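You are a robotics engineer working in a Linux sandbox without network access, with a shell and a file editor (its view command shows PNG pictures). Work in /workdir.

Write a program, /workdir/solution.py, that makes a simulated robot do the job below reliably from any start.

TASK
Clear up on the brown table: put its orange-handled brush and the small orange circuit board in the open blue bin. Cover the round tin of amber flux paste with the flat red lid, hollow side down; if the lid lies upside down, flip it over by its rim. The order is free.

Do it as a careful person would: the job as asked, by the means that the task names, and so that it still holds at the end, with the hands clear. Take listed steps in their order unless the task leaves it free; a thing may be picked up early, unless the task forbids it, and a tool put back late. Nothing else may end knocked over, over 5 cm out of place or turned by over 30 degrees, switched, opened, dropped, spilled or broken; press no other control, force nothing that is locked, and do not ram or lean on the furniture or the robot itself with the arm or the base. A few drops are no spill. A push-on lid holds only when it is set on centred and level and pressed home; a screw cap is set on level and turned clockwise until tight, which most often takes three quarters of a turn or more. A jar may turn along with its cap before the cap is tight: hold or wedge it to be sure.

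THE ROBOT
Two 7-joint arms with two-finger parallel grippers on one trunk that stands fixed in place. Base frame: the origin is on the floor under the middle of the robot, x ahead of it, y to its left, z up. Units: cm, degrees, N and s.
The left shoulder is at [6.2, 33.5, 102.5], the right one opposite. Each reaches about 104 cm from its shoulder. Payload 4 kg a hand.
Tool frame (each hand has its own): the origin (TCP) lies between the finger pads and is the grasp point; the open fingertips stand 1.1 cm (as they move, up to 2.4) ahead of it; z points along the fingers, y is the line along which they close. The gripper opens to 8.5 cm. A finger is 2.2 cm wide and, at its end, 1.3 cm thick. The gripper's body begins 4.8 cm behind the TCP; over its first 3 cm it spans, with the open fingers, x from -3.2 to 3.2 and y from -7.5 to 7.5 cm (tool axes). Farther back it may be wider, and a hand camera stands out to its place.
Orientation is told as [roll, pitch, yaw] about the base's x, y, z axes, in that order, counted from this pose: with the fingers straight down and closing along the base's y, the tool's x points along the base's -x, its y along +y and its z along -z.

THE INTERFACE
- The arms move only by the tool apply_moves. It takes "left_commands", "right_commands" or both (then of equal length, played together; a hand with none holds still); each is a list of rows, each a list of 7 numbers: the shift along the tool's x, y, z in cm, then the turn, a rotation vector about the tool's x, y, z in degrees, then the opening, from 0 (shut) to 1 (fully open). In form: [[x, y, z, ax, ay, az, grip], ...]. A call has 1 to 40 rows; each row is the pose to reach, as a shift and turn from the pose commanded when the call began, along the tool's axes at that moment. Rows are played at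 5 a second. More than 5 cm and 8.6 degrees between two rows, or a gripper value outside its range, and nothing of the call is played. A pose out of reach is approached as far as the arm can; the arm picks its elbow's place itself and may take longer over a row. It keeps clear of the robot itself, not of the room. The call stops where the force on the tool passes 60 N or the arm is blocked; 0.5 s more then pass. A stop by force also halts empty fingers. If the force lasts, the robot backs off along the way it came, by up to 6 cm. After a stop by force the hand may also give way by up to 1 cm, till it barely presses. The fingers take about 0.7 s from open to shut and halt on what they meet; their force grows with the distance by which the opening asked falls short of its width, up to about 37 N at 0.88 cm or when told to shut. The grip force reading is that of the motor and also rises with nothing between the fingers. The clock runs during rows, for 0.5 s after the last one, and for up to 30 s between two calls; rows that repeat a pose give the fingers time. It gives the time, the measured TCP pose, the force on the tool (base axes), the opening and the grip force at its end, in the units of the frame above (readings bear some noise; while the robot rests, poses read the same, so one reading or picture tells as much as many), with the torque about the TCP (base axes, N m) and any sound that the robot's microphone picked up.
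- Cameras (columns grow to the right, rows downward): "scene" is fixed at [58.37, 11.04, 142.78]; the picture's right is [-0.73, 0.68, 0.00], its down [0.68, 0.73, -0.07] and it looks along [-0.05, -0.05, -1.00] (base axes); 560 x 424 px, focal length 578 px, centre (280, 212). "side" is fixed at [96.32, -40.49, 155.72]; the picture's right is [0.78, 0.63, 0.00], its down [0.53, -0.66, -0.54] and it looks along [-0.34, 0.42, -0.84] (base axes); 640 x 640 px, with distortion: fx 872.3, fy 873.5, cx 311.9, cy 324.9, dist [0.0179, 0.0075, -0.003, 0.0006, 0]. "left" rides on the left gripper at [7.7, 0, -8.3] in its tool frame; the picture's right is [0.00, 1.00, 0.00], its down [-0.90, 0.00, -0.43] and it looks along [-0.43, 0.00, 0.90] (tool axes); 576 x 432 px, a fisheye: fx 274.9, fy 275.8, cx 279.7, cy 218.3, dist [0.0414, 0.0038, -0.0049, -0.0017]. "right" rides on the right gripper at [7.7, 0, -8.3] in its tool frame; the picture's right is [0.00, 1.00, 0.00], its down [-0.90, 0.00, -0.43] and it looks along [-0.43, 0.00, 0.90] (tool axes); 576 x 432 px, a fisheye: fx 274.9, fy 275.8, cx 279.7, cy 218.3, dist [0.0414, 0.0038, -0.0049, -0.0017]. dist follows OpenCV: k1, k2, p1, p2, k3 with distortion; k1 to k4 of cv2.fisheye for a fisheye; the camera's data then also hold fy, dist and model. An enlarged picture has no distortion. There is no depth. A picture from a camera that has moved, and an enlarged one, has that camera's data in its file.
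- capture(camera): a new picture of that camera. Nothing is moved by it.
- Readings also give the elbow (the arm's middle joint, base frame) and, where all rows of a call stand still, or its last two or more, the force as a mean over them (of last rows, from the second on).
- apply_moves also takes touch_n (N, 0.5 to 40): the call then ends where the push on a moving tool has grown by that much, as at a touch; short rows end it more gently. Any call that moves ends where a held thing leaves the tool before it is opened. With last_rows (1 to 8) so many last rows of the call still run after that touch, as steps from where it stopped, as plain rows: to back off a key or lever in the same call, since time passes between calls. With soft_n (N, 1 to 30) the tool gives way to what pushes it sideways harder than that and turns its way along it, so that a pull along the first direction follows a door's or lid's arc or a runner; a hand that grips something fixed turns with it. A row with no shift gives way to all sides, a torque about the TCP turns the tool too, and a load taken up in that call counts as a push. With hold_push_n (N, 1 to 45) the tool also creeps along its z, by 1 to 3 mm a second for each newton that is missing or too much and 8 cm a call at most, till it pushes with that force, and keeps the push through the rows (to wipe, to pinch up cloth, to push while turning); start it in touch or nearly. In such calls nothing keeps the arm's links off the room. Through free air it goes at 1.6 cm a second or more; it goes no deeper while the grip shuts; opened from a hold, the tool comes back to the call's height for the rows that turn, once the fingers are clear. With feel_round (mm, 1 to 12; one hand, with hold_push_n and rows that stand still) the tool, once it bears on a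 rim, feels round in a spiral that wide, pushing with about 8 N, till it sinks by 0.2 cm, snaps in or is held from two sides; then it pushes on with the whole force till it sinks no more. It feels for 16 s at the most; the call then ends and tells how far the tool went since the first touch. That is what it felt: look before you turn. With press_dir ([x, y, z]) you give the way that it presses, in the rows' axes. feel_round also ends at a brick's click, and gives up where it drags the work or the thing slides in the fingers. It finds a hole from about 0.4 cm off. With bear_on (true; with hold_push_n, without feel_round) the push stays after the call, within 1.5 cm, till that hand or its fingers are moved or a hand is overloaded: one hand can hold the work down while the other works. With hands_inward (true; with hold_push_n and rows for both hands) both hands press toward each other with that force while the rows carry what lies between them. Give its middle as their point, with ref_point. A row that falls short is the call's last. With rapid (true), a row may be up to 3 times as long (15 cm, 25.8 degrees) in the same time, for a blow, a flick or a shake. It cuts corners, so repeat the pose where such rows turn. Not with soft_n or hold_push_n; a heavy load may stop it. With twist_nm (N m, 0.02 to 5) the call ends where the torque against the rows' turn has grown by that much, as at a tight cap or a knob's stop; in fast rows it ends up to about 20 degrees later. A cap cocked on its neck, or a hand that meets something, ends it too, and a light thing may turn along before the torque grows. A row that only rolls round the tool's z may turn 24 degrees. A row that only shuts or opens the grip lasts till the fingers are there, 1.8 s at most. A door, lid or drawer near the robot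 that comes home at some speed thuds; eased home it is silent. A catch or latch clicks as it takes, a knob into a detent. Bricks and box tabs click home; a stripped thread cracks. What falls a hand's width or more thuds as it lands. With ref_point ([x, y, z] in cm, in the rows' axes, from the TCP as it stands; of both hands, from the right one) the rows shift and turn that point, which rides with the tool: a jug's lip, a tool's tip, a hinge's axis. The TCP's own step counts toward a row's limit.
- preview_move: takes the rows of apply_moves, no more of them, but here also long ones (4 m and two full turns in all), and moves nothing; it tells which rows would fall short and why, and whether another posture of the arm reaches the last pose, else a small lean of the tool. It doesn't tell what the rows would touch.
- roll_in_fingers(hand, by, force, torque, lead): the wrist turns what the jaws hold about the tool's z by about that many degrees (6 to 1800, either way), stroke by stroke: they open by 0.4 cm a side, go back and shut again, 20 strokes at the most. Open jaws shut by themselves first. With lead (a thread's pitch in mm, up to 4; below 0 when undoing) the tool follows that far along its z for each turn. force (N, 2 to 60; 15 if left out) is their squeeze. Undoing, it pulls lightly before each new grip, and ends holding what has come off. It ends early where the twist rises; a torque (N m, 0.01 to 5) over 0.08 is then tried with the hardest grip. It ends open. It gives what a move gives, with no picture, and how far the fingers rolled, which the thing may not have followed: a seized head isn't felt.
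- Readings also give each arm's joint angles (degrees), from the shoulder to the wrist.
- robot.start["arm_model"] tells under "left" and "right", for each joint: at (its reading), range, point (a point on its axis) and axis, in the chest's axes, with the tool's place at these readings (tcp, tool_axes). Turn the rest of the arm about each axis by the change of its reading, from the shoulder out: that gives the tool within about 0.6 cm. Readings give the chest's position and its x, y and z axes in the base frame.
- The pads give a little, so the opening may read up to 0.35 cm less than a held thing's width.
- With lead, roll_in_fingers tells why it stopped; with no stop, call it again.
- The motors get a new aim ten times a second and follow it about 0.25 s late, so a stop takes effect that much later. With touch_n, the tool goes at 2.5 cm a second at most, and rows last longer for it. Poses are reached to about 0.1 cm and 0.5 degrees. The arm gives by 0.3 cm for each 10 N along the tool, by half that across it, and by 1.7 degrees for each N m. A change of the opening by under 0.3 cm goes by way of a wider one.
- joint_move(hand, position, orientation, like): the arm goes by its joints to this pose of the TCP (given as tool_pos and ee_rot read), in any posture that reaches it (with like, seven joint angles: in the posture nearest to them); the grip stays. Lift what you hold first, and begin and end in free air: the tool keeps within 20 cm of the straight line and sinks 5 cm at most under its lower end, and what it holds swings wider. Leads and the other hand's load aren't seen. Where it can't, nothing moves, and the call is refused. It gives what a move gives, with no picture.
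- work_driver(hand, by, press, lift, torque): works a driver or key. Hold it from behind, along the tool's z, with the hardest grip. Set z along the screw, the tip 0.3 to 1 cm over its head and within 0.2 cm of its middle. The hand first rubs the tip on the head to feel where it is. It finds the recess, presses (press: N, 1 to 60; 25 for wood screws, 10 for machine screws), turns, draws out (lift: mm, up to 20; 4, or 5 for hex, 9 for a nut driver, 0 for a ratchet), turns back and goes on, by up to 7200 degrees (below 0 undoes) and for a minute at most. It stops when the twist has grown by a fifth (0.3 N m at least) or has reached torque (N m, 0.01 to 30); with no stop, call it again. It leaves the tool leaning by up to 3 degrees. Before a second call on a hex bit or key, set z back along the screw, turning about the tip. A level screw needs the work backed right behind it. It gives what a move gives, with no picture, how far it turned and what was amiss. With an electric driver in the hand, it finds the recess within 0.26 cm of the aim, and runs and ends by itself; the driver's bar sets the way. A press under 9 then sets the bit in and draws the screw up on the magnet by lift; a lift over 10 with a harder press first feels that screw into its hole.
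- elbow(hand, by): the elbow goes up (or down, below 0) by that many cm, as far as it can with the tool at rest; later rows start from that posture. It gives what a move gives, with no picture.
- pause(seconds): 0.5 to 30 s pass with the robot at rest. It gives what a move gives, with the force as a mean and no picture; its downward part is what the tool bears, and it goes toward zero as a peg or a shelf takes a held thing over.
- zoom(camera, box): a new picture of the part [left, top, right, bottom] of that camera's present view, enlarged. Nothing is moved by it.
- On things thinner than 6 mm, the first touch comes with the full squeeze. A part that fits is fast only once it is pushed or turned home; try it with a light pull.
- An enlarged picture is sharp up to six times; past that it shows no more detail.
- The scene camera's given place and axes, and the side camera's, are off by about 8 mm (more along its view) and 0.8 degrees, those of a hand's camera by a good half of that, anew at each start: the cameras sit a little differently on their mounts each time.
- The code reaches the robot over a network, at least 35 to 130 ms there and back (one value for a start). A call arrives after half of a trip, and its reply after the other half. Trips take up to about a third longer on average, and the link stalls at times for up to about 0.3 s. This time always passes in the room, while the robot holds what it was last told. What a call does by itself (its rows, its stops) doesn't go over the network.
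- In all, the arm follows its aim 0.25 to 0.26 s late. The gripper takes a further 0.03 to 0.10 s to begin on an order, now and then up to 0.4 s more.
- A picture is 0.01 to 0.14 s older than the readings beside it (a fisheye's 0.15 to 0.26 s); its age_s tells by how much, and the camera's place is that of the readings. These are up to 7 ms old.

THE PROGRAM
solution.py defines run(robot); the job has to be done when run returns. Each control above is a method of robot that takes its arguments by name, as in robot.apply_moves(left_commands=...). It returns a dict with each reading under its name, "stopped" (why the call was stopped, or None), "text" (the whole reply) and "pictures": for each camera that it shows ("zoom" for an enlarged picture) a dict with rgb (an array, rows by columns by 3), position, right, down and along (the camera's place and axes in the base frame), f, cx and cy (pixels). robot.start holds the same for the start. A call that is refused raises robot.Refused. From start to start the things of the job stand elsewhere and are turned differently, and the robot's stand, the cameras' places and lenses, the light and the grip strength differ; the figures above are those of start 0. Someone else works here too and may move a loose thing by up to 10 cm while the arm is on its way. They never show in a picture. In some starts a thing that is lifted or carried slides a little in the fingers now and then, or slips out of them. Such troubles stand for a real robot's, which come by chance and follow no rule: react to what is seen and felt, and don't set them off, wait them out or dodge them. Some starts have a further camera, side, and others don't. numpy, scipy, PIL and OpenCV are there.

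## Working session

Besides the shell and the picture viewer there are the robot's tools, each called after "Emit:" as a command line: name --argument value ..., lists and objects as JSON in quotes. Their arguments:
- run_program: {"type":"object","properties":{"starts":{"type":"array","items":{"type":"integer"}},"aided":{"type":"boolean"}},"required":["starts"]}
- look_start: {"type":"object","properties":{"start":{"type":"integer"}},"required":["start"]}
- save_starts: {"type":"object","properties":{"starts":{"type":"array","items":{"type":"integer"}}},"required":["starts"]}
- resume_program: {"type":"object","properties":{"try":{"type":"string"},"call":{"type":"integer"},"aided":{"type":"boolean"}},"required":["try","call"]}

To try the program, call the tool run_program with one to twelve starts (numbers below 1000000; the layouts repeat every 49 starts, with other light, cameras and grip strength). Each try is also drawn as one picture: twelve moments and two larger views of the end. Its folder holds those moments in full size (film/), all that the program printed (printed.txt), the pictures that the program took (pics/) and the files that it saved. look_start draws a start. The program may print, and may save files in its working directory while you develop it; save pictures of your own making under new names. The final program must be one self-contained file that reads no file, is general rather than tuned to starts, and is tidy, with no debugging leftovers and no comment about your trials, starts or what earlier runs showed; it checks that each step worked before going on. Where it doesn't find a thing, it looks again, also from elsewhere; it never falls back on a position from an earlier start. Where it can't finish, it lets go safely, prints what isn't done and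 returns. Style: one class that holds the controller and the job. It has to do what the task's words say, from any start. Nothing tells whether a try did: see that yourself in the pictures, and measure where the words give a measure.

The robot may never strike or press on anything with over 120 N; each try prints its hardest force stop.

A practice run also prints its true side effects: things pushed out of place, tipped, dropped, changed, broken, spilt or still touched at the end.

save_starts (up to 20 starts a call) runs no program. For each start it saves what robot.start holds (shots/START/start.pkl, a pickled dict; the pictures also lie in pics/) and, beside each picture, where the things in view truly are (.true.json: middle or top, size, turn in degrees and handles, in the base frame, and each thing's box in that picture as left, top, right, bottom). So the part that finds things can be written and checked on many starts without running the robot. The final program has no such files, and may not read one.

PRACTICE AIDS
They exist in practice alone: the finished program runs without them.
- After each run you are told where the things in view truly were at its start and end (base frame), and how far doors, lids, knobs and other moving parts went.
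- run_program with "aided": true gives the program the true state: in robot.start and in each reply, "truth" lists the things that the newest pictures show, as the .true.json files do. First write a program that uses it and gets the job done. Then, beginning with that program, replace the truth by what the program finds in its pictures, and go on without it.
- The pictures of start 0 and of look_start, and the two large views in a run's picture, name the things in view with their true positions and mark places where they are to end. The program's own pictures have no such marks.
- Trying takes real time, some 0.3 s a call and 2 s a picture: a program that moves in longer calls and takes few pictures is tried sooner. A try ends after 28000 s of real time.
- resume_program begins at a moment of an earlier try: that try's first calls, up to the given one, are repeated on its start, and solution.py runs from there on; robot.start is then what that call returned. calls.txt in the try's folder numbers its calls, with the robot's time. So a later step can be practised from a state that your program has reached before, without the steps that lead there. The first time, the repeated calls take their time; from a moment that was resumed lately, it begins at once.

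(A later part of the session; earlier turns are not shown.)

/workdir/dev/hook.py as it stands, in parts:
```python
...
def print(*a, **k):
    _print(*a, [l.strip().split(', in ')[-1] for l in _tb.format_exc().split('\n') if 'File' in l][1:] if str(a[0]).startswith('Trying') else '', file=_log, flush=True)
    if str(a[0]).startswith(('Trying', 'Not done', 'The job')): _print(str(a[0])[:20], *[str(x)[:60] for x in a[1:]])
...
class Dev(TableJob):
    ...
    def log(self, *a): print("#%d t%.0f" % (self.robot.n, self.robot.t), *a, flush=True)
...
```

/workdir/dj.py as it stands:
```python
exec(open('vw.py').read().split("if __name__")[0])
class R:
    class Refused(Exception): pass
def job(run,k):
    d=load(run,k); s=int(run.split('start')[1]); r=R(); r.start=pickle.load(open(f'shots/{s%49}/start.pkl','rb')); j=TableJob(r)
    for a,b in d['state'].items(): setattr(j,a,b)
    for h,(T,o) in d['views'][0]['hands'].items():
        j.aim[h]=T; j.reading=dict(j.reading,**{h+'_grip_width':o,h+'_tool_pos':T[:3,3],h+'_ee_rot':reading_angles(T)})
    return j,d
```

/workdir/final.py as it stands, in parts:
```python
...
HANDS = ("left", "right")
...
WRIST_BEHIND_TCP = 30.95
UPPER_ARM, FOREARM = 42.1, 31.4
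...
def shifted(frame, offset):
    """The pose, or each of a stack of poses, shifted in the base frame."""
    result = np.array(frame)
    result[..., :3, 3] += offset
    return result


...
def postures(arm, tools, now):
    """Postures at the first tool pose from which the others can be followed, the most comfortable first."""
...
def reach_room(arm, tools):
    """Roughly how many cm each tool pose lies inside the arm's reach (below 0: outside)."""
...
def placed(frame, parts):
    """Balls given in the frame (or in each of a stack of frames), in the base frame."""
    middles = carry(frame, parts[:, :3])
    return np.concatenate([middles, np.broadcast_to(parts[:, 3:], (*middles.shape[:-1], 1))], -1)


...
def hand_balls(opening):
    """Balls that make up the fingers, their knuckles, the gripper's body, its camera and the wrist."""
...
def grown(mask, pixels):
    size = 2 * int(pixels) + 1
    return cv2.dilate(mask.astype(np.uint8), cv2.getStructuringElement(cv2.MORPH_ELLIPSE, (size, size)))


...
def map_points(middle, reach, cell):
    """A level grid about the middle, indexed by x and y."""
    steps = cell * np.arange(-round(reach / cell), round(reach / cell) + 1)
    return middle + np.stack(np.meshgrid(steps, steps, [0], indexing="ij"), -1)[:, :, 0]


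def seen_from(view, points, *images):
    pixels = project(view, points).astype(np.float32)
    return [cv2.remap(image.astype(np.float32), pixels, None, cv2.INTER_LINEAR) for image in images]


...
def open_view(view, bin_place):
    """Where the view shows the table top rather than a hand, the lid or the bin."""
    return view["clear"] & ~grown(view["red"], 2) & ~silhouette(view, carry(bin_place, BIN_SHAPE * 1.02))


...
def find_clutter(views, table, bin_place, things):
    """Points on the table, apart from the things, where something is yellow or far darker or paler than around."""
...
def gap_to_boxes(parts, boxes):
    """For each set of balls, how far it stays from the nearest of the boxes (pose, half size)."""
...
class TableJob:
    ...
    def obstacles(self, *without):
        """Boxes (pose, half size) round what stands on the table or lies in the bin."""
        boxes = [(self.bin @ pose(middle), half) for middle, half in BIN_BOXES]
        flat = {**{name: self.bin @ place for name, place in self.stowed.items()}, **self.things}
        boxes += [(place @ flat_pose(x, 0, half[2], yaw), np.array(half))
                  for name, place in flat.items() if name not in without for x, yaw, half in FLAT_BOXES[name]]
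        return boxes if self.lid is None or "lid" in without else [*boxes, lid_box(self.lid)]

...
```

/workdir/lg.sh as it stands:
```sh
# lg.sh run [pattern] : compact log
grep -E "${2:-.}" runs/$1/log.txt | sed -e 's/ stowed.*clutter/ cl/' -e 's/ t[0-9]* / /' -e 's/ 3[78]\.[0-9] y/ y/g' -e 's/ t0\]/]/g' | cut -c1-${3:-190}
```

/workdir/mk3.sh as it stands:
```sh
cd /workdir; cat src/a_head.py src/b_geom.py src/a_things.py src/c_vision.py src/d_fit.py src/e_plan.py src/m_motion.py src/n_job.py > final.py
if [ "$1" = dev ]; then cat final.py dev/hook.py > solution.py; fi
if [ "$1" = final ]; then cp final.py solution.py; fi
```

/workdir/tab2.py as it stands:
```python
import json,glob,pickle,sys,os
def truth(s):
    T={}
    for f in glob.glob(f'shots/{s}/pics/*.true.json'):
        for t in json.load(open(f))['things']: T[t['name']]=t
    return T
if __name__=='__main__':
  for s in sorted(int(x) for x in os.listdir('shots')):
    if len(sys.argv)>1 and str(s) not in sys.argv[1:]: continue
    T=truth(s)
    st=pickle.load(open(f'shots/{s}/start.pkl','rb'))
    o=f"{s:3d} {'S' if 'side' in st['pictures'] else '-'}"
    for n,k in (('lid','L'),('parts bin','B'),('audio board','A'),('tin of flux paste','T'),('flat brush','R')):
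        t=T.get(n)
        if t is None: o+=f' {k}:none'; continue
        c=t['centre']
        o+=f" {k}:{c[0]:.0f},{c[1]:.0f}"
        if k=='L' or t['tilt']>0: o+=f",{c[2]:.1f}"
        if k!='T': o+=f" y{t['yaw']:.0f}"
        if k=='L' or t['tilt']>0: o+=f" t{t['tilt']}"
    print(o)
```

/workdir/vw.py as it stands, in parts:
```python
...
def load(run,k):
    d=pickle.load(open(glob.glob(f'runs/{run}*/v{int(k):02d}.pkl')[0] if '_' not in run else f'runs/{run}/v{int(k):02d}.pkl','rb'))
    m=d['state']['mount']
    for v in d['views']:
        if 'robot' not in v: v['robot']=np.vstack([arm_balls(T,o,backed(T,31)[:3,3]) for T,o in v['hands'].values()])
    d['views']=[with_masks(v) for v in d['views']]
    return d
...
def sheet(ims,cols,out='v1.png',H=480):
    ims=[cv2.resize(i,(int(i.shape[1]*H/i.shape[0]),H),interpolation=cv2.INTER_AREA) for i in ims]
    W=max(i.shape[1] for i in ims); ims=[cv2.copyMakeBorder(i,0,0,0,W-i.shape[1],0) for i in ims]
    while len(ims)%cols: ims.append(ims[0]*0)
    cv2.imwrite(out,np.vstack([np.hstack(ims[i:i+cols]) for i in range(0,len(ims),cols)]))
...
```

```bash
cd /workdir; ls runs/018_start7 runs/018_start7/film; python3 tab2.py | cut -c1-200
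```

```text
runs/018_start7:
calls.txt
film
film.png
log.txt
pics
printed.txt
solution.py
v01.pkl
v02.pkl
v03.pkl
v04.pkl
v05.pkl
v06.pkl
v07.pkl
v08.pkl
v09.pkl
v10.pkl
v11.pkl
v12.pkl
v13.pkl
v14.pkl
v15.pkl
v16.pkl
v17.pkl
v18.pkl
v19.pkl
v20.pkl
v21.pkl
v22.pkl
v23.pkl
v24.pkl
v25.pkl
v26.pkl
v27.pkl
v28.pkl
v29.pkl
v30.pkl
v31.pkl
v32.pkl
v33.pkl

runs/018_start7/film:
00_0s.png
01_31s.png
02_57s.png
03_76s.png
04_105s.png
05_132s.png
06_169s.png
07_215s.png
08_269s.png
09_320s.png
10_396s.png
11_482s.png
  0 S L:67,22,39.2 y12 t180 B:66,22 y-102 A:70,6 y82 T:69,-8 R:49,3 y16
  1 S L:59,12,52.3 y-90 t0 B:67,10 y-176 A:45,13 y5 T:55,-11 R:49,-2 y16
  2 S L:51,18,38.8 y-90 t180 B:68,18 y0 A:55,-2 y-89 T:66,-0 R:49,3 y16
  3 S L:64,18,46.5 y-99 t55 B:67,21 y81 A:59,-8 y-99 T:70,-3 R:54,3 y16
  4 S L:56,12,39.8 y-92 t173 B:74,12 y0 A:54,12 y137 T:78,-7 R:54,-2 y16
  5 S L:56,18,39.5 y-89 t173 B:74,18 y0 A:56,21 y-18 T:78,-5 R:54,3 y16
  6 S L:59,13,51.8 y-90 t4 B:64,14 y107 A:55,-8 y-89 T:69,-5 R:49,-2 y16
  7 S L:54,7,39.9 y-112 t171 B:75,9 y169 A:78,-19 y82 T:56,2 R:54,-7 y16
  8 S L:50,10,39.8 y-74 t173 B:70,9 y-170 A:55,-12 y-89 T:53,5 R:49,-7 y16
  9 S L:58,14,46.7 y-99 t61 B:65,17 y-99 A:40,12 y147 T:70,-5 R:49,-2 y16
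 10 S L:55,9,39.1 y-90 t178 B:72,16 y173 A:60,-12 y-108 T:76,-14 R:54,-2 y16
 11 S L:60,13,47.0 y-90 t60 B:54,16 y-69 A:55,-8 y-89 T:71,-12 R:49,-2 y16
 12 S L:51,18,38.8 y-90 t180 B:68,18 y0 A:55,-2 y-89 T:68,-0 R:49,3 y16
 13 S L:60,12,51.2 y-93 t11 B:52,18 y-104 A:55,-8 y-89 T:70,-5 R:49,-2 y16
 14 S L:65,16,39.2 y-35 t180 B:63,17 y-116 A:60,-14 y-84 T:67,-4 R:49,-2 y16
 15 S L:63,11,39.5 y-73 t175 B:78,12 y0 A:62,9 y58 T:68,-14 R:59,-2 y16
 16 S L:50,6,39.7 y-86 t173 B:71,8 y177 A:48,4 y172 T:64,-11 R:49,-7 y16
 17 S L:59,13,46.1 y-92 t50 B:66,15 y-92 A:46,12 y67 T:72,-11 R:49,-2 y16
 18 S L:60,7,45.6 y-90 t44 B:62,6 y89 A:55,-12 y-89 T:67,-19 R:49,-7 y16
 19 S L:59,12,51.3 y-90 t0 B:65,12 y89 A:55,-8 y-89 T:73,-8 R:49,-2 y16
 20 S L:54,18,39.4 y-114 t175 B:74,18 y0 A:59,13 y-75 T:69,-2 R:54,3 y16
 21 S L:59,13,46.6 y-87 t53 B:58,16 y-107 A:60,-14 y101 T:70,-10 R:49,-2 y16
 22 S L:59,18,46.6 y-81 t53 B:62,20 y69 A:62,-2 y-180 T:73,-6 R:49,3 y16
 23 S L:60,9,46.1 y-82 t49 B:63,11 y-82 A:54,-17 y97 T:68,-6 R:49,-7 y16
 24 S L:60,20,44.9 y93 t136 B:55,19 y93 A:56,-13 y-85 T:68,-2 R:49,-2 y16
 25 S L:56,19,39.9 y-101 t173 B:74,18 y0 A:47,17 y70 T:60,12 R:54,3 y16
 26 S L:59,12,51.3 y-90 t0 B:66,15 y88 A:55,-8 y-89 T:70,-11 R:49,-2 y16
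 27 S L:59,8,51.8 y-90 t4 B:65,9 y108 A:55,-12 y-89 T:68,-16 R:49,-7 y16
 28 S L:58,19,46.7 y-106 t60 B:64,21 y74 A:41,14 y-153 T:63,-5 R:49,3 y16
 29 S L:52,13,39.6 y-90 t173 B:68,12 y0 A:51,9 y-85 T:65,-6 R:49,-2 y16
 30 S L:53,21,39.6 y-85 t174 B:69,14 y5 A:51,19 y12 T:66,-5 R:49,3 y16
 31 S L:68,18,39.2 y149 t180 B:70,18 y87 A:60,-8 y-89 T:74,-4 R:54,-2 y16
 32 S L:61,7,46.5 y-63 t58 B:61,11 y64 A:55,-12 y-89 T:71,-18 R:49,-7 y16
 33 S L:51,12,39.5 y-91 t175 B:68,12 y0 A:50,15 y-133 T:69,-7 R:49,-2 y16
 34 S L:59,12,51.0 y-90 t11 B:67,18 y92 A:55,-8 y-89 T:64,2 R:49,-2 y16
 35 S L:56,13,39.4 y-92 t173 B:74,12 y0 A:58,10 y178 T:71,-7 R:54,-2 y16
 36 S L:58,7,46.0 y-83 t51 B:67,18 y87 A:58,-13 y5 T:68,-1 R:49,-2 y16
 37 S L:59,12,46.7 y-82 t55 B:58,17 y69 A:55,-13 y-104 T:74,-10 R:49,-2 y16
 38 S L:65,13,46.4 y-90 t51 B:58,14 y-76 A:60,-8 y-89 T:78,8 R:54,-2 y16
 39 S L:59,12,51.3 y-90 t0 B:53,15 y-68 A:70,-4 y79 T:68,-13 R:49,-2 y16
 40 S L:58,14,46.2 y-104 t51 B:56,17 y76 A:55,-8 y-89 T:72,-8 R:49,-2 y16
 41 S L:73,15,38.8 y-86 t180 B:56,22 y-180 A:60,-2 y-89 T:75,-5 R:54,3 y16
 42 S L:60,13,46.3 y-82 t52 B:63,16 y98 A:55,-8 y-89 T:72,-3 R:49,-2 y16
 43 S L:60,12,50.9 y-93 t15 B:48,14 y-71 A:66,-3 y-84 T:70,13 R:49,-2 y16
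 44 S L:56,12,38.8 y-90 t180 B:74,12 y0 A:60,-13 y95 T:74,-10 R:54,-2 y16
 45 S L:54,17,39.8 y-89 t173 B:69,13 y-172 A:55,-8 y-89 T:56,11 R:49,-2 y16
 46 S L:59,12,51.7 y-90 t4 B:63,16 y-70 A:56,-13 y-74 T:74,-8 R:49,-2 y16
 47 S L:59,12,51.5 y-90 t10 B:66,16 y-69 A:59,-12 y94 T:70,-11 R:49,-2 y16
 48 S L:59,8,52.3 y-90 t0 B:66,10 y-64 A:55,-12 y-89 T:66,-15 R:49,-7 y16
 49 S L:67,22,39.2 y12 t180 B:66,22 y-102 A:70,6 y82 T:69,-8 R:49,3 y16
 50 S L:59,12,52.3 y-90 t0 B:67,10 y-176 A:45,13 y5 T:55,-11 R:49,-2 y16
 51 S L:51,18,38.8 y-90 t180 B:68,18 y0 A:55,-2 y-89 T:66,-0 R:49,3 y16
 52 S L:64,18,46.5 y-99 t55 B:67,21 y81 A:59,-8 y-99 T:70,-3 R:54,3 y16
 53 S L:56,12,39.8 y-92 t173 B:74,12 y0 A:54,12 y137 T:78,-7 R:54,-2 y16
 54 S L:56,18,39.5 y-89 t173 B:74,18 y0 A:56,21 y-18 T:78,-5 R:54,3 y16
 55 S L:59,13,51.8 y-90 t4 B:64,14 y107 A:55,-8 y-89 T:69,-5 R:49,-2 y16
 56 S L:54,7,39.9 y-112 t171 B:75,9 y169 A:78,-19 y82 T:56,2 R:54,-7 y16
 57 S L:50,10,39.8 y-74 t173 B:70,9 y-170 A:55,-12 y-89 T:53,5 R:49,-7 y16
 58 S L:58,14,46.7 y-99 t61 B:65,17 y-99 A:40,12 y147 T:70,-5 R:49,-2 y16
 59 S L:55,9,39.1 y-90 t178 B:72,16 y173 A:60,-12 y-108 T:76,-14 R:54,-2 y16
```

```bash
cd /workdir; H=520 C=3 python3 vw.py 018_start48:3:0 018_start48:4:0 018_start48:4:1 018_start48:5:0 018_start48:5:1 018_start48:6:1; sed -n 28,45p runs/018_start48/calls.txt | cut -c1-220
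```

```text
28 40.3 s apply_moves
29 41.3 s pause
30 41.4 s zoom
31 41.6 s zoom
32 44.5 s apply_moves
33 46.9 s apply_moves
34 50.9 s apply_moves
35 53.5 s apply_moves
36 55.2 s apply_moves
37 56.6 s apply_moves
38 57.6 s apply_moves
39 58.7 s pause
40 58.8 s zoom
41 58.9 s zoom
42 60.3 s pause
43 60.4 s zoom
44 60.5 s zoom
45 62.4 s preview_move
```

View /workdir/v1.png

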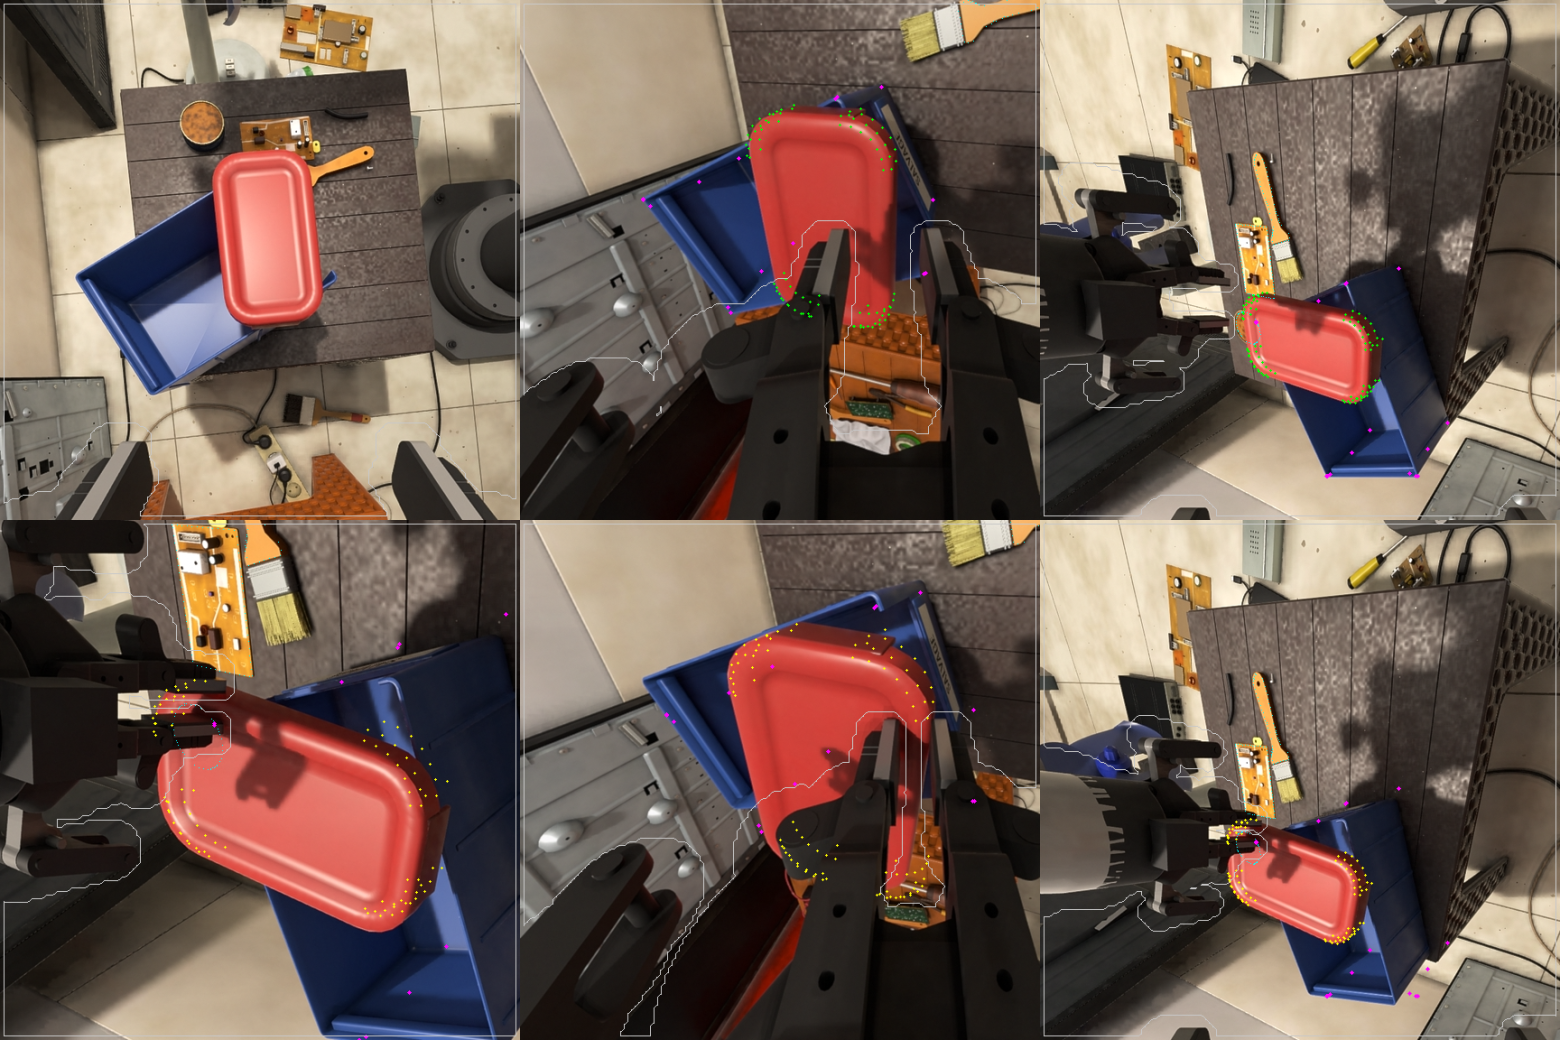

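```bash
cd /workdir; cat > t8.py <<'E'
exec(open('dj.py').read())
j,d=job('018_start28',5); print(j.lid)
def parts(arm,tools):
    along = tools[..., :3, 2]
    wrist = tools[..., :3, 3] - WRIST_BEHIND_TCP * along
    span = wrist - arm["shoulder"]
    length = np.linalg.norm(span, axis=-1)
    bent = np.clip(length, 30, UPPER_ARM + FOREARM)
    at_shoulder = np.degrees(np.arccos((UPPER_ARM ** 2 + bent ** 2 - FOREARM ** 2) / (2 * UPPER_ARM * bent)))
    at_wrist = np.degrees(np.arccos((FOREARM ** 2 + bent ** 2 - UPPER_ARM ** 2) / (2 * FOREARM * bent)))
    droop = np.degrees(np.arccos(span[..., 2] / length)) - at_shoulder
    kink = np.degrees(np.arccos(np.clip((along * span).sum(-1) / length, -1, 1))) + 0.3 * at_wrist
    off_trunk = np.hypot(wrist[..., 0], np.maximum(np.abs(wrist[..., 1]) - 15, 0)) - 25
    return np.array([72.6 - length, length - 34, (120 - droop) / 2, (110 - kink) / 2, off_trunk])
print(j.arm['left']['range'])
for hand in HANDS:
  for g in j.grasps['lid'][:96:2]:
    T=j.lid@g['open']; P=placed(T,hand_balls(g['opening'])); gap=gap_to_boxes(P,j.obstacles('lid'))
    if gap>-.6 and reach_room(j.arm[hand],T)>-3: print(hand,g['shut'][:3,3],T[:3,2],round(gap,1),parts(j.arm[hand],T),parts(j.arm[hand],shifted(T,14*Z)), [len(postures(j.arm[hand],[shifted(T,k*Z),T],np.zeros(7))) for k in (10,14,18)])
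E
python3 t8.py; H=520 C=2 python3 vw.py 018_start28:5:0 018_start28:4:0
```

```text
[[-0.15  0.96  0.25 57.56]
 [-0.47 -0.29  0.83 18.98]
 [ 0.87  0.    0.49 46.39]
 [ 0.    0.    0.    1.  ]]
[[-175.  175.]
 [-126.  126.]
 [-175.  175.]
 [   2.  145.]
 [-175.  175.]
 [-117.  117.]
 [-175.  175.]]
left [ 2.1  -5.06  2.45] [ 0.11 -0.88 -0.46] -0.3 [12.07 26.53  9.51  8.09 34.89] [19.99 18.61 19.12  3.35 34.89] [4, 4, 4]
left [ 2.1  -5.3   2.21] [ 0.23 -0.87 -0.43] -0.5 [14.3  24.3   9.12  9.85 31.42] [22.83 15.77 18.71  5.51 31.42] [4, 4, 4]
left [ 4.2  -4.43  2.83] [-0.19 -0.85 -0.49] -0.0 [ 7.17 31.43  9.91  3.49 42.02] [13.67 24.93 19.53 -1.84 42.02] [4, 4, 4]
left [ 4.2  -4.81  2.64] [-0.01 -0.88 -0.48] -0.1 [11.15 27.45 10.85  5.96 37.45] [18.28 20.32 20.37  0.96 37.45] [4, 4, 4]
left [ 4.2  -5.06  2.45] [ 0.11 -0.88 -0.46] -0.2 [13.71 24.89 10.87  7.8  34.08] [21.39 17.21 20.41  3.09 34.08] [4, 4, 4]
left [ 4.2  -5.3   2.21] [ 0.23 -0.87 -0.43] -0.4 [16.   22.6  10.41  9.65 30.6 ] [24.31 14.29 19.98  5.32 30.6 ] [4, 4, 4]
left [8.13 0.   2.82] [-0.24 -0.8  -0.55] 1.4 [ 6.04 32.56 12.09  3.67 44.94] [11.17 27.43 21.3  -1.62 44.94] [4, 4, 4]
left [8.51 0.   2.61] [-0.21 -0.69 -0.69] 1.6 [ 9.33 29.27 15.77  5.64 42.57] [13.72 24.88 24.5  -0.13 42.57] [4, 4, 4]
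left [8.76 0.   2.41] [-0.18 -0.61 -0.77] 1.7 [11.38 27.22 17.88  7.05 40.74] [15.3  23.3  26.44  0.87 40.74] [4, 4, 4]
left [9.   0.   2.15] [-0.15 -0.51 -0.84] 1.7 [13.17 25.43 19.63  8.4  38.85] [16.66 21.94 28.09  1.8  38.85] [4, 4, 4]
```

View /workdir/v1.png

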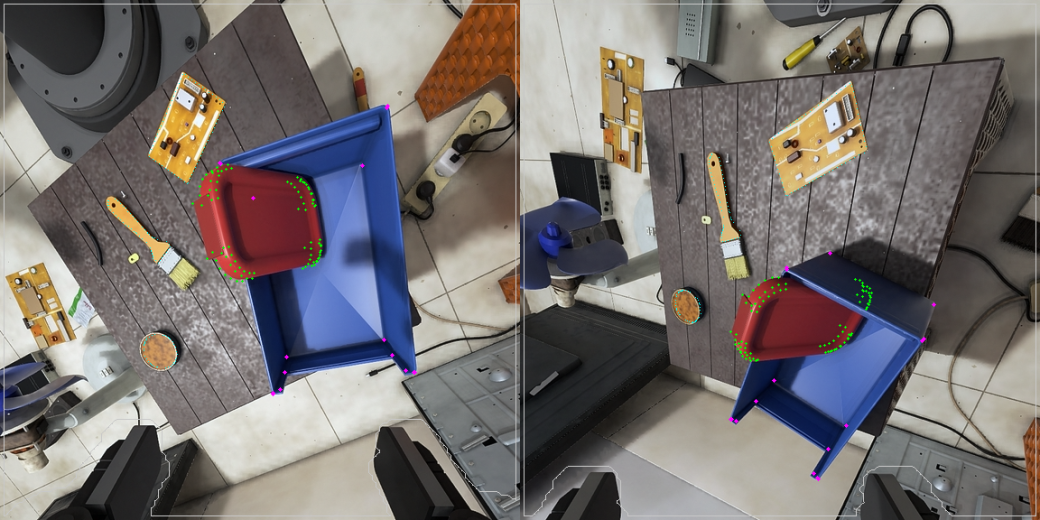

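```bash
cd /workdir; sh lg.sh 018_start4 'survey|glance|fetch|Trying|lower' 150 | head -50
```

```text
#21 survey v3 bin[73.6 12.5 y0](e0.08,0.03) lid[56.4 12.4 39.7 y89 t174](e-0.03,0.12,-0.14 t173) tin[78.0 -6.8 y0](e0.20,0.35) brush[54.3 -2.1 y17](e0
#21 fetch brush ['8.1 l T', '8.2 l T', '8.5 l T'] 
#29 glance v4 bi li tin[78.0 -6.7 y0](e0.20,0.45) br 
Trying again: the left hand did not arrive (stopped in row 2 (left hand): the force on the tool changed by as much as was asked; the commanded pose no
#41 survey v6 bi li tin[77.9 -7.3 y0](e0.10,-0.15) brush[49.8 -3.5 y17](e0.20,0.15) cl 138 
#41 fetch brush ['8.0 l T', '8.1 l T', '8.3 l T'] 
#47 glance v7 bi li ti br 
Trying again: the fingers met something too early ['fetch', 'fetch', 'pinch', 'pinch']
#60 survey v9 bi li ti br cl 137 
#60 fetch brush ['8.2 l T', '8.5 l T', '8.6 l T'] 
#66 glance v10 bi li ti br 
Trying again: the fingers met something too early ['fetch', 'fetch', 'pinch', 'pinch']
#79 survey v12 bi li ti br cl 134 
#79 fetch brush ['8.7 l T', '8.9 l T', '8.9 l T'] 
#85 glance v13 bi li ti br 
Trying again: the fingers met something too early ['fetch', 'fetch', 'pinch', 'pinch']
#98 survey v15 bi li ti br cl 139 
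#98 fetch brush ['8.1 l T', '8.5 l T', '9.4 l T'] 
#104 glance v16 bi li ti br 
Trying again: the fingers met something too early ['fetch', 'fetch', 'pinch', 'pinch']
#117 survey v18 bi li ti br cl 134 
#117 fetch brush ['8.5 l T', '8.6 l T', '8.6 l T'] 
#123 glance v19 bi li ti br 
Trying again: the fingers met something too early ['fetch', 'fetch', 'pinch', 'pinch']
#136 survey v21 bi li ti br cl 132 
#136 fetch brush ['8.6 l T', '9.6 l T', '9.7 l T'] 
#142 glance v22 bi li ti br 
Trying again: the fingers met something too early ['fetch', 'fetch', 'pinch', 'pinch']
#155 survey v24 bi li ti br cl 132 
#155 fetch brush ['8.1 l T', '8.7 l T', '9.2 l T'] 
#161 glance v25 bi li ti br 
#173 glance v26 bi li tin[77.7 -7.0 y0](e-0.10,0.15) 
#178 glance v27 bi li ti 
#178 lower brush [74.5 12.5 39.6 y105 t16] tool [74.0 12.2 42.2 y-77 t158] 
Trying again: the brush has left the fingers ['deliver', 'lower', 'lower', 'move', 'play', 'lose_load']
#191 survey v29 bin[73.4 12.5 y-0](e-0.14,-0.02) li ti cl 111 
#191 fetch lid ['3.7 l H', '3.7 l H', '4.1 l H'] 
#197 glance v30 bi li ti 
#210 glance v32 bi ti board[53.8 10.9 y47](e-0.10,-0.45) 
#239 glance v36 bi ti board[53.9 11.6 y47](e0.00,0.25) 
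#247 glance v38 bi ti bo 
#247 lower lid [77.4 -7.5 40.1 y-36] tool [71.8 -9.7 42.6 y-35 t161] 
#263 survey v40 bi lid[77.4 -7.6 39.7 y143 t2](e-0.10,0.15,0.14 t2) bo cl 46 
#263 fetch board ['12.2 l T', '12.7 l T', '13.2 l T'] 
#269 glance v41 bi li bo 
#281 glance v42 bi li 
#281 lower board [73.4 15.5 39.4 y0 t10] tool [75.7 15.5 41.8 y0 t161] 
#297 survey v44 bi li cl 50 
#297 fetch lid ['28.8 r T', '30.1 r T', '30.3 r T'] 
#305 glance v45 bi li 
```

```bash
cd /workdir; cat > t12.py <<'E'
exec(open('vw.py').read().split("if __name__")[0])
ims=[]
for a in sys.argv[1:]:
    run,k=a.split(':'); d=load(run,k); st=d['state']
    v=d['views'][0]
    name=os.environ.get('N','brush'); c=st['things'][name][:3,3]
    pts=map_points(np.array([*c[:2],st['table'][2]+.3]),12,.05)
    rgb,=seen_from(v,pts,v['rgb']); im=np.ascontiguousarray(rgb.astype(np.uint8)[...,::-1])
    im2=im.copy()
    cl=find_clutter(d['views'][:1],st['table'],st['bin'],st['things']) if os.environ.get('NEW') else st['clutter']
    for p in cl:
        q=((p[:2]-c[:2]+12)/.05).astype(int); cv2.circle(im2,(int(q[1]),int(q[0])),2,(0,255,0),-1)
    ims+=[im2]
sheet(ims,min(len(ims),4),H=400)
E
python3 t12.py 018_start4:4 018_start4:7 018_start4:10 018_start4:13 018_start48:11 018_start7:4 018_start0:4 018_start3:4 2>&1 | tail -3; for s in 0 3 14 21; do sh lg.sh 018_start$s 'fetch|glance' 60 | grep -A1 fetch | tr '\n' ' '; echo; done
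```

```text
#21 fetch lid ['5.9 l H', '6.4 l H', '6.6 l H']  #29 glance v4 bi li ti bo br  -- #38 fetch lid ['7.2 l H', '7.5 l H', '7.9 l H']  #44 glance v7 bi li ti bo br  -- #123 fetch brush ['3.9 l T', '3.9 l T', '4.0 l T']  #129 glance v16 bi li board[69.8 6.0 y173](e-0.15,-0.35) br  -- #156 fetch board ['17.1 l T', '17.1 l T', '17.5 l T']  #162 glance v20 bi li bo  
#21 fetch lid ['6.6 l T', '10.0 l T', '14.9 l T']  #29 glance v4 bi li ti bo br  -- #66 fetch brush ['3.8 l T', '4.0 l T', '4.0 l T']  #73 glance v11 bi li bo br  -- #103 fetch board ['9.8 l T', '11.4 l T', '11.4 l T']  #109 glance v15 bi li bo  
#21 fetch lid ['7.4 l H', '8.1 l H', '10.9 l H']  #29 glance v4 bi li ti bo br  -- #97 fetch brush ['3.7 l T', '3.7 l T', '4.1 l T']  #103 glance v13 bi li bo br  -- #130 fetch board ['15.2 l T', '15.6 l T', '16.5 r T']  #157 glance v17 bi li bo  
#21 fetch lid ['13.9 l T', '15.2 l T', '16.3 l T']  #29 glance v4 bi li ti bo br  -- #66 fetch brush ['3.1 l T', '3.4 l T', '3.4 l T']  #72 glance v11 bi li bo br  -- #99 fetch board ['10.4 r T', '11.2 r T', '11.5 r T']  #108 glance v15 bi li bo  
```

View /workdir/v1.png

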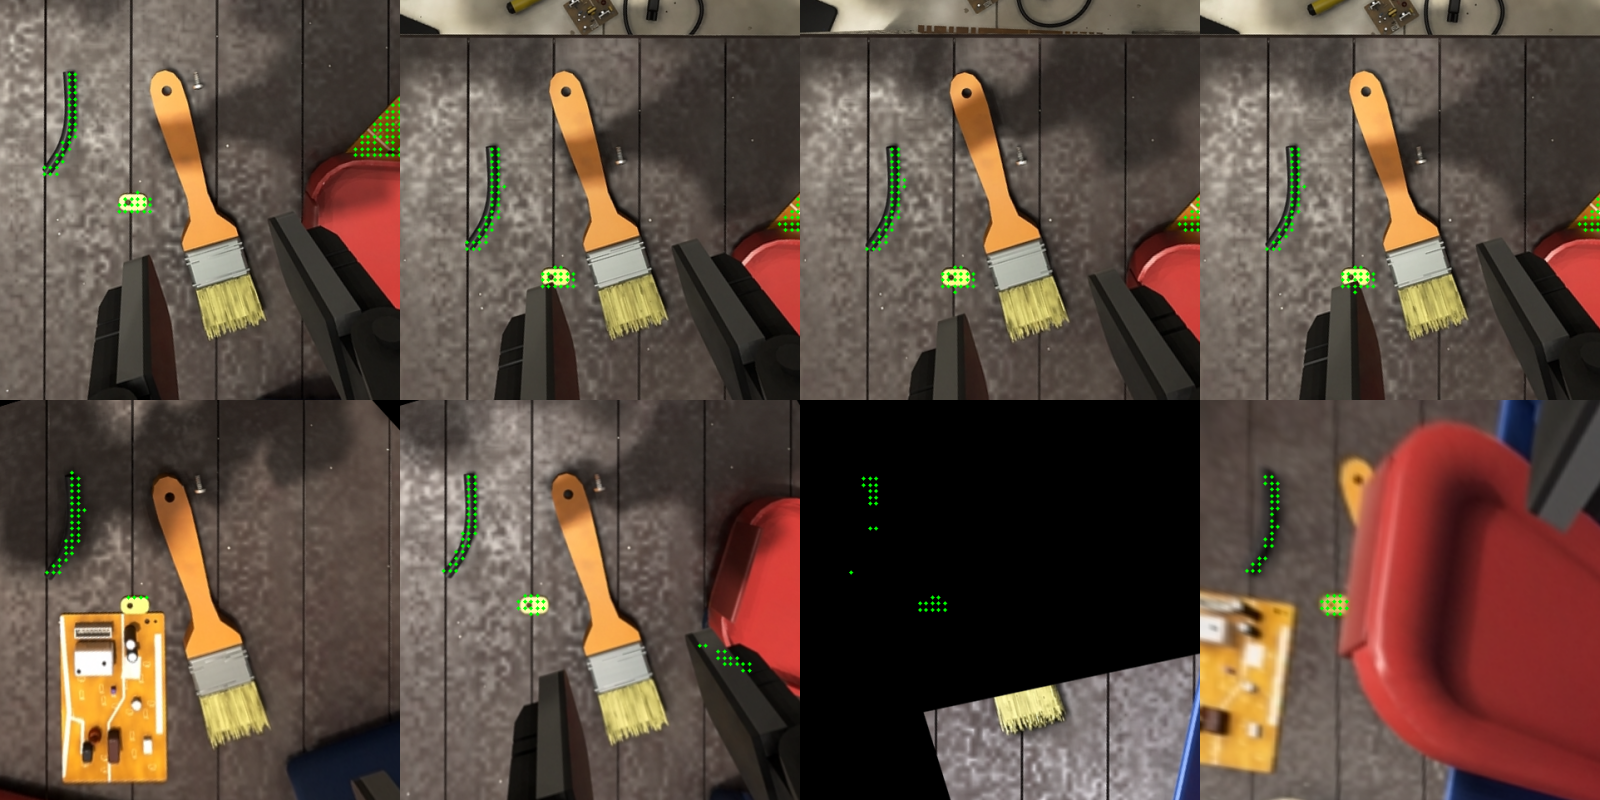

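```bash
cd /workdir; cat > t13.py <<'E'
exec(open('vw.py').read().split("if __name__")[0])
def score(view,points,free):
    rgb, fr = seen_from(view, points, view["rgb"], free)
    grey = cv2.GaussianBlur(rgb.mean(2), (0, 0), 0.6)
    contrast = np.log((grey + 6) / (cv2.medianBlur(grey.astype(np.uint8), 21) + 6.0))
    contrast -= ndimage.median_filter(contrast, (51,1))
    yellow = rgb[..., 1] - rgb[..., 2] > 0.25 * rgb[..., 1] + 10
    odd=np.maximum(np.minimum(contrast**2,.5),0.3*yellow)*(fr>.99)
    return np.sqrt(cv2.blur(odd,(6,6))),rgb
ims=[]
for a in sys.argv[1:]:
    run,k,i=a.split(':'); d=load(run,k); st=d['state']
    v=d['views'][int(i)]
    c=st['things']['brush'][:3,3]
    pts=map_points(np.array([*c[:2],st['table'][2]+.3]),12,.1)
    free=open_view(v,st['bin'])&~grown(v['orange'],0.3*v['f']/np.linalg.norm(v['camera'][:3,3]-c))
    s,rgb=score(v,pts,free); im=np.ascontiguousarray(rgb.astype(np.uint8)[...,::-1])
    im[s>.2]=im[s>.2]//2+np.array([0,0,100],np.uint8); im[s>.25]=(255,0,0);im[s>.3]=(0,255,0)
    ims+=[im]; print(a,v['f']/np.linalg.norm(v['camera'][:3,3]-c))
sheet(ims,min(len(ims),5),H=330)
E
python3 t13.py 018_start4:{4,7,10}:0 018_start48:11:0 018_start7:4:0 018_start0:16:0 018_start3:11:0 018_start14:13:0 018_start21:11:0 018_start4:5:{0,1} 018_start4:6:0 018_start48:10:0 018_start0:15:0 018_start3:10:0 | cut -c1-24 | tr '\n' ' '
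```

```text
018_start4:4:0 16.681615 018_start4:7:0 16.874128 018_start4:10:0 16.46660 018_start48:11:0 15.6308 018_start7:4:0 16.541621 018_start0:16:0 15.98435 018_start3:11:0 14.73169 018_start14:13:0 17.0461 018_start21:11:0 16.3763 018_start4:5:0 7.1638405 018_start4:5:1 7.9931365 018_start4:6:0 6.9059970 018_start48:10:0 6.87790 018_start0:15:0 6.765280 018_start3:10:0 6.922475 /workdir/t13.py:9: RuntimeWarning: invalid value encountered in sqrt
  return np.sqrt(cv2.blur(odd,(6,6))),rgb
```

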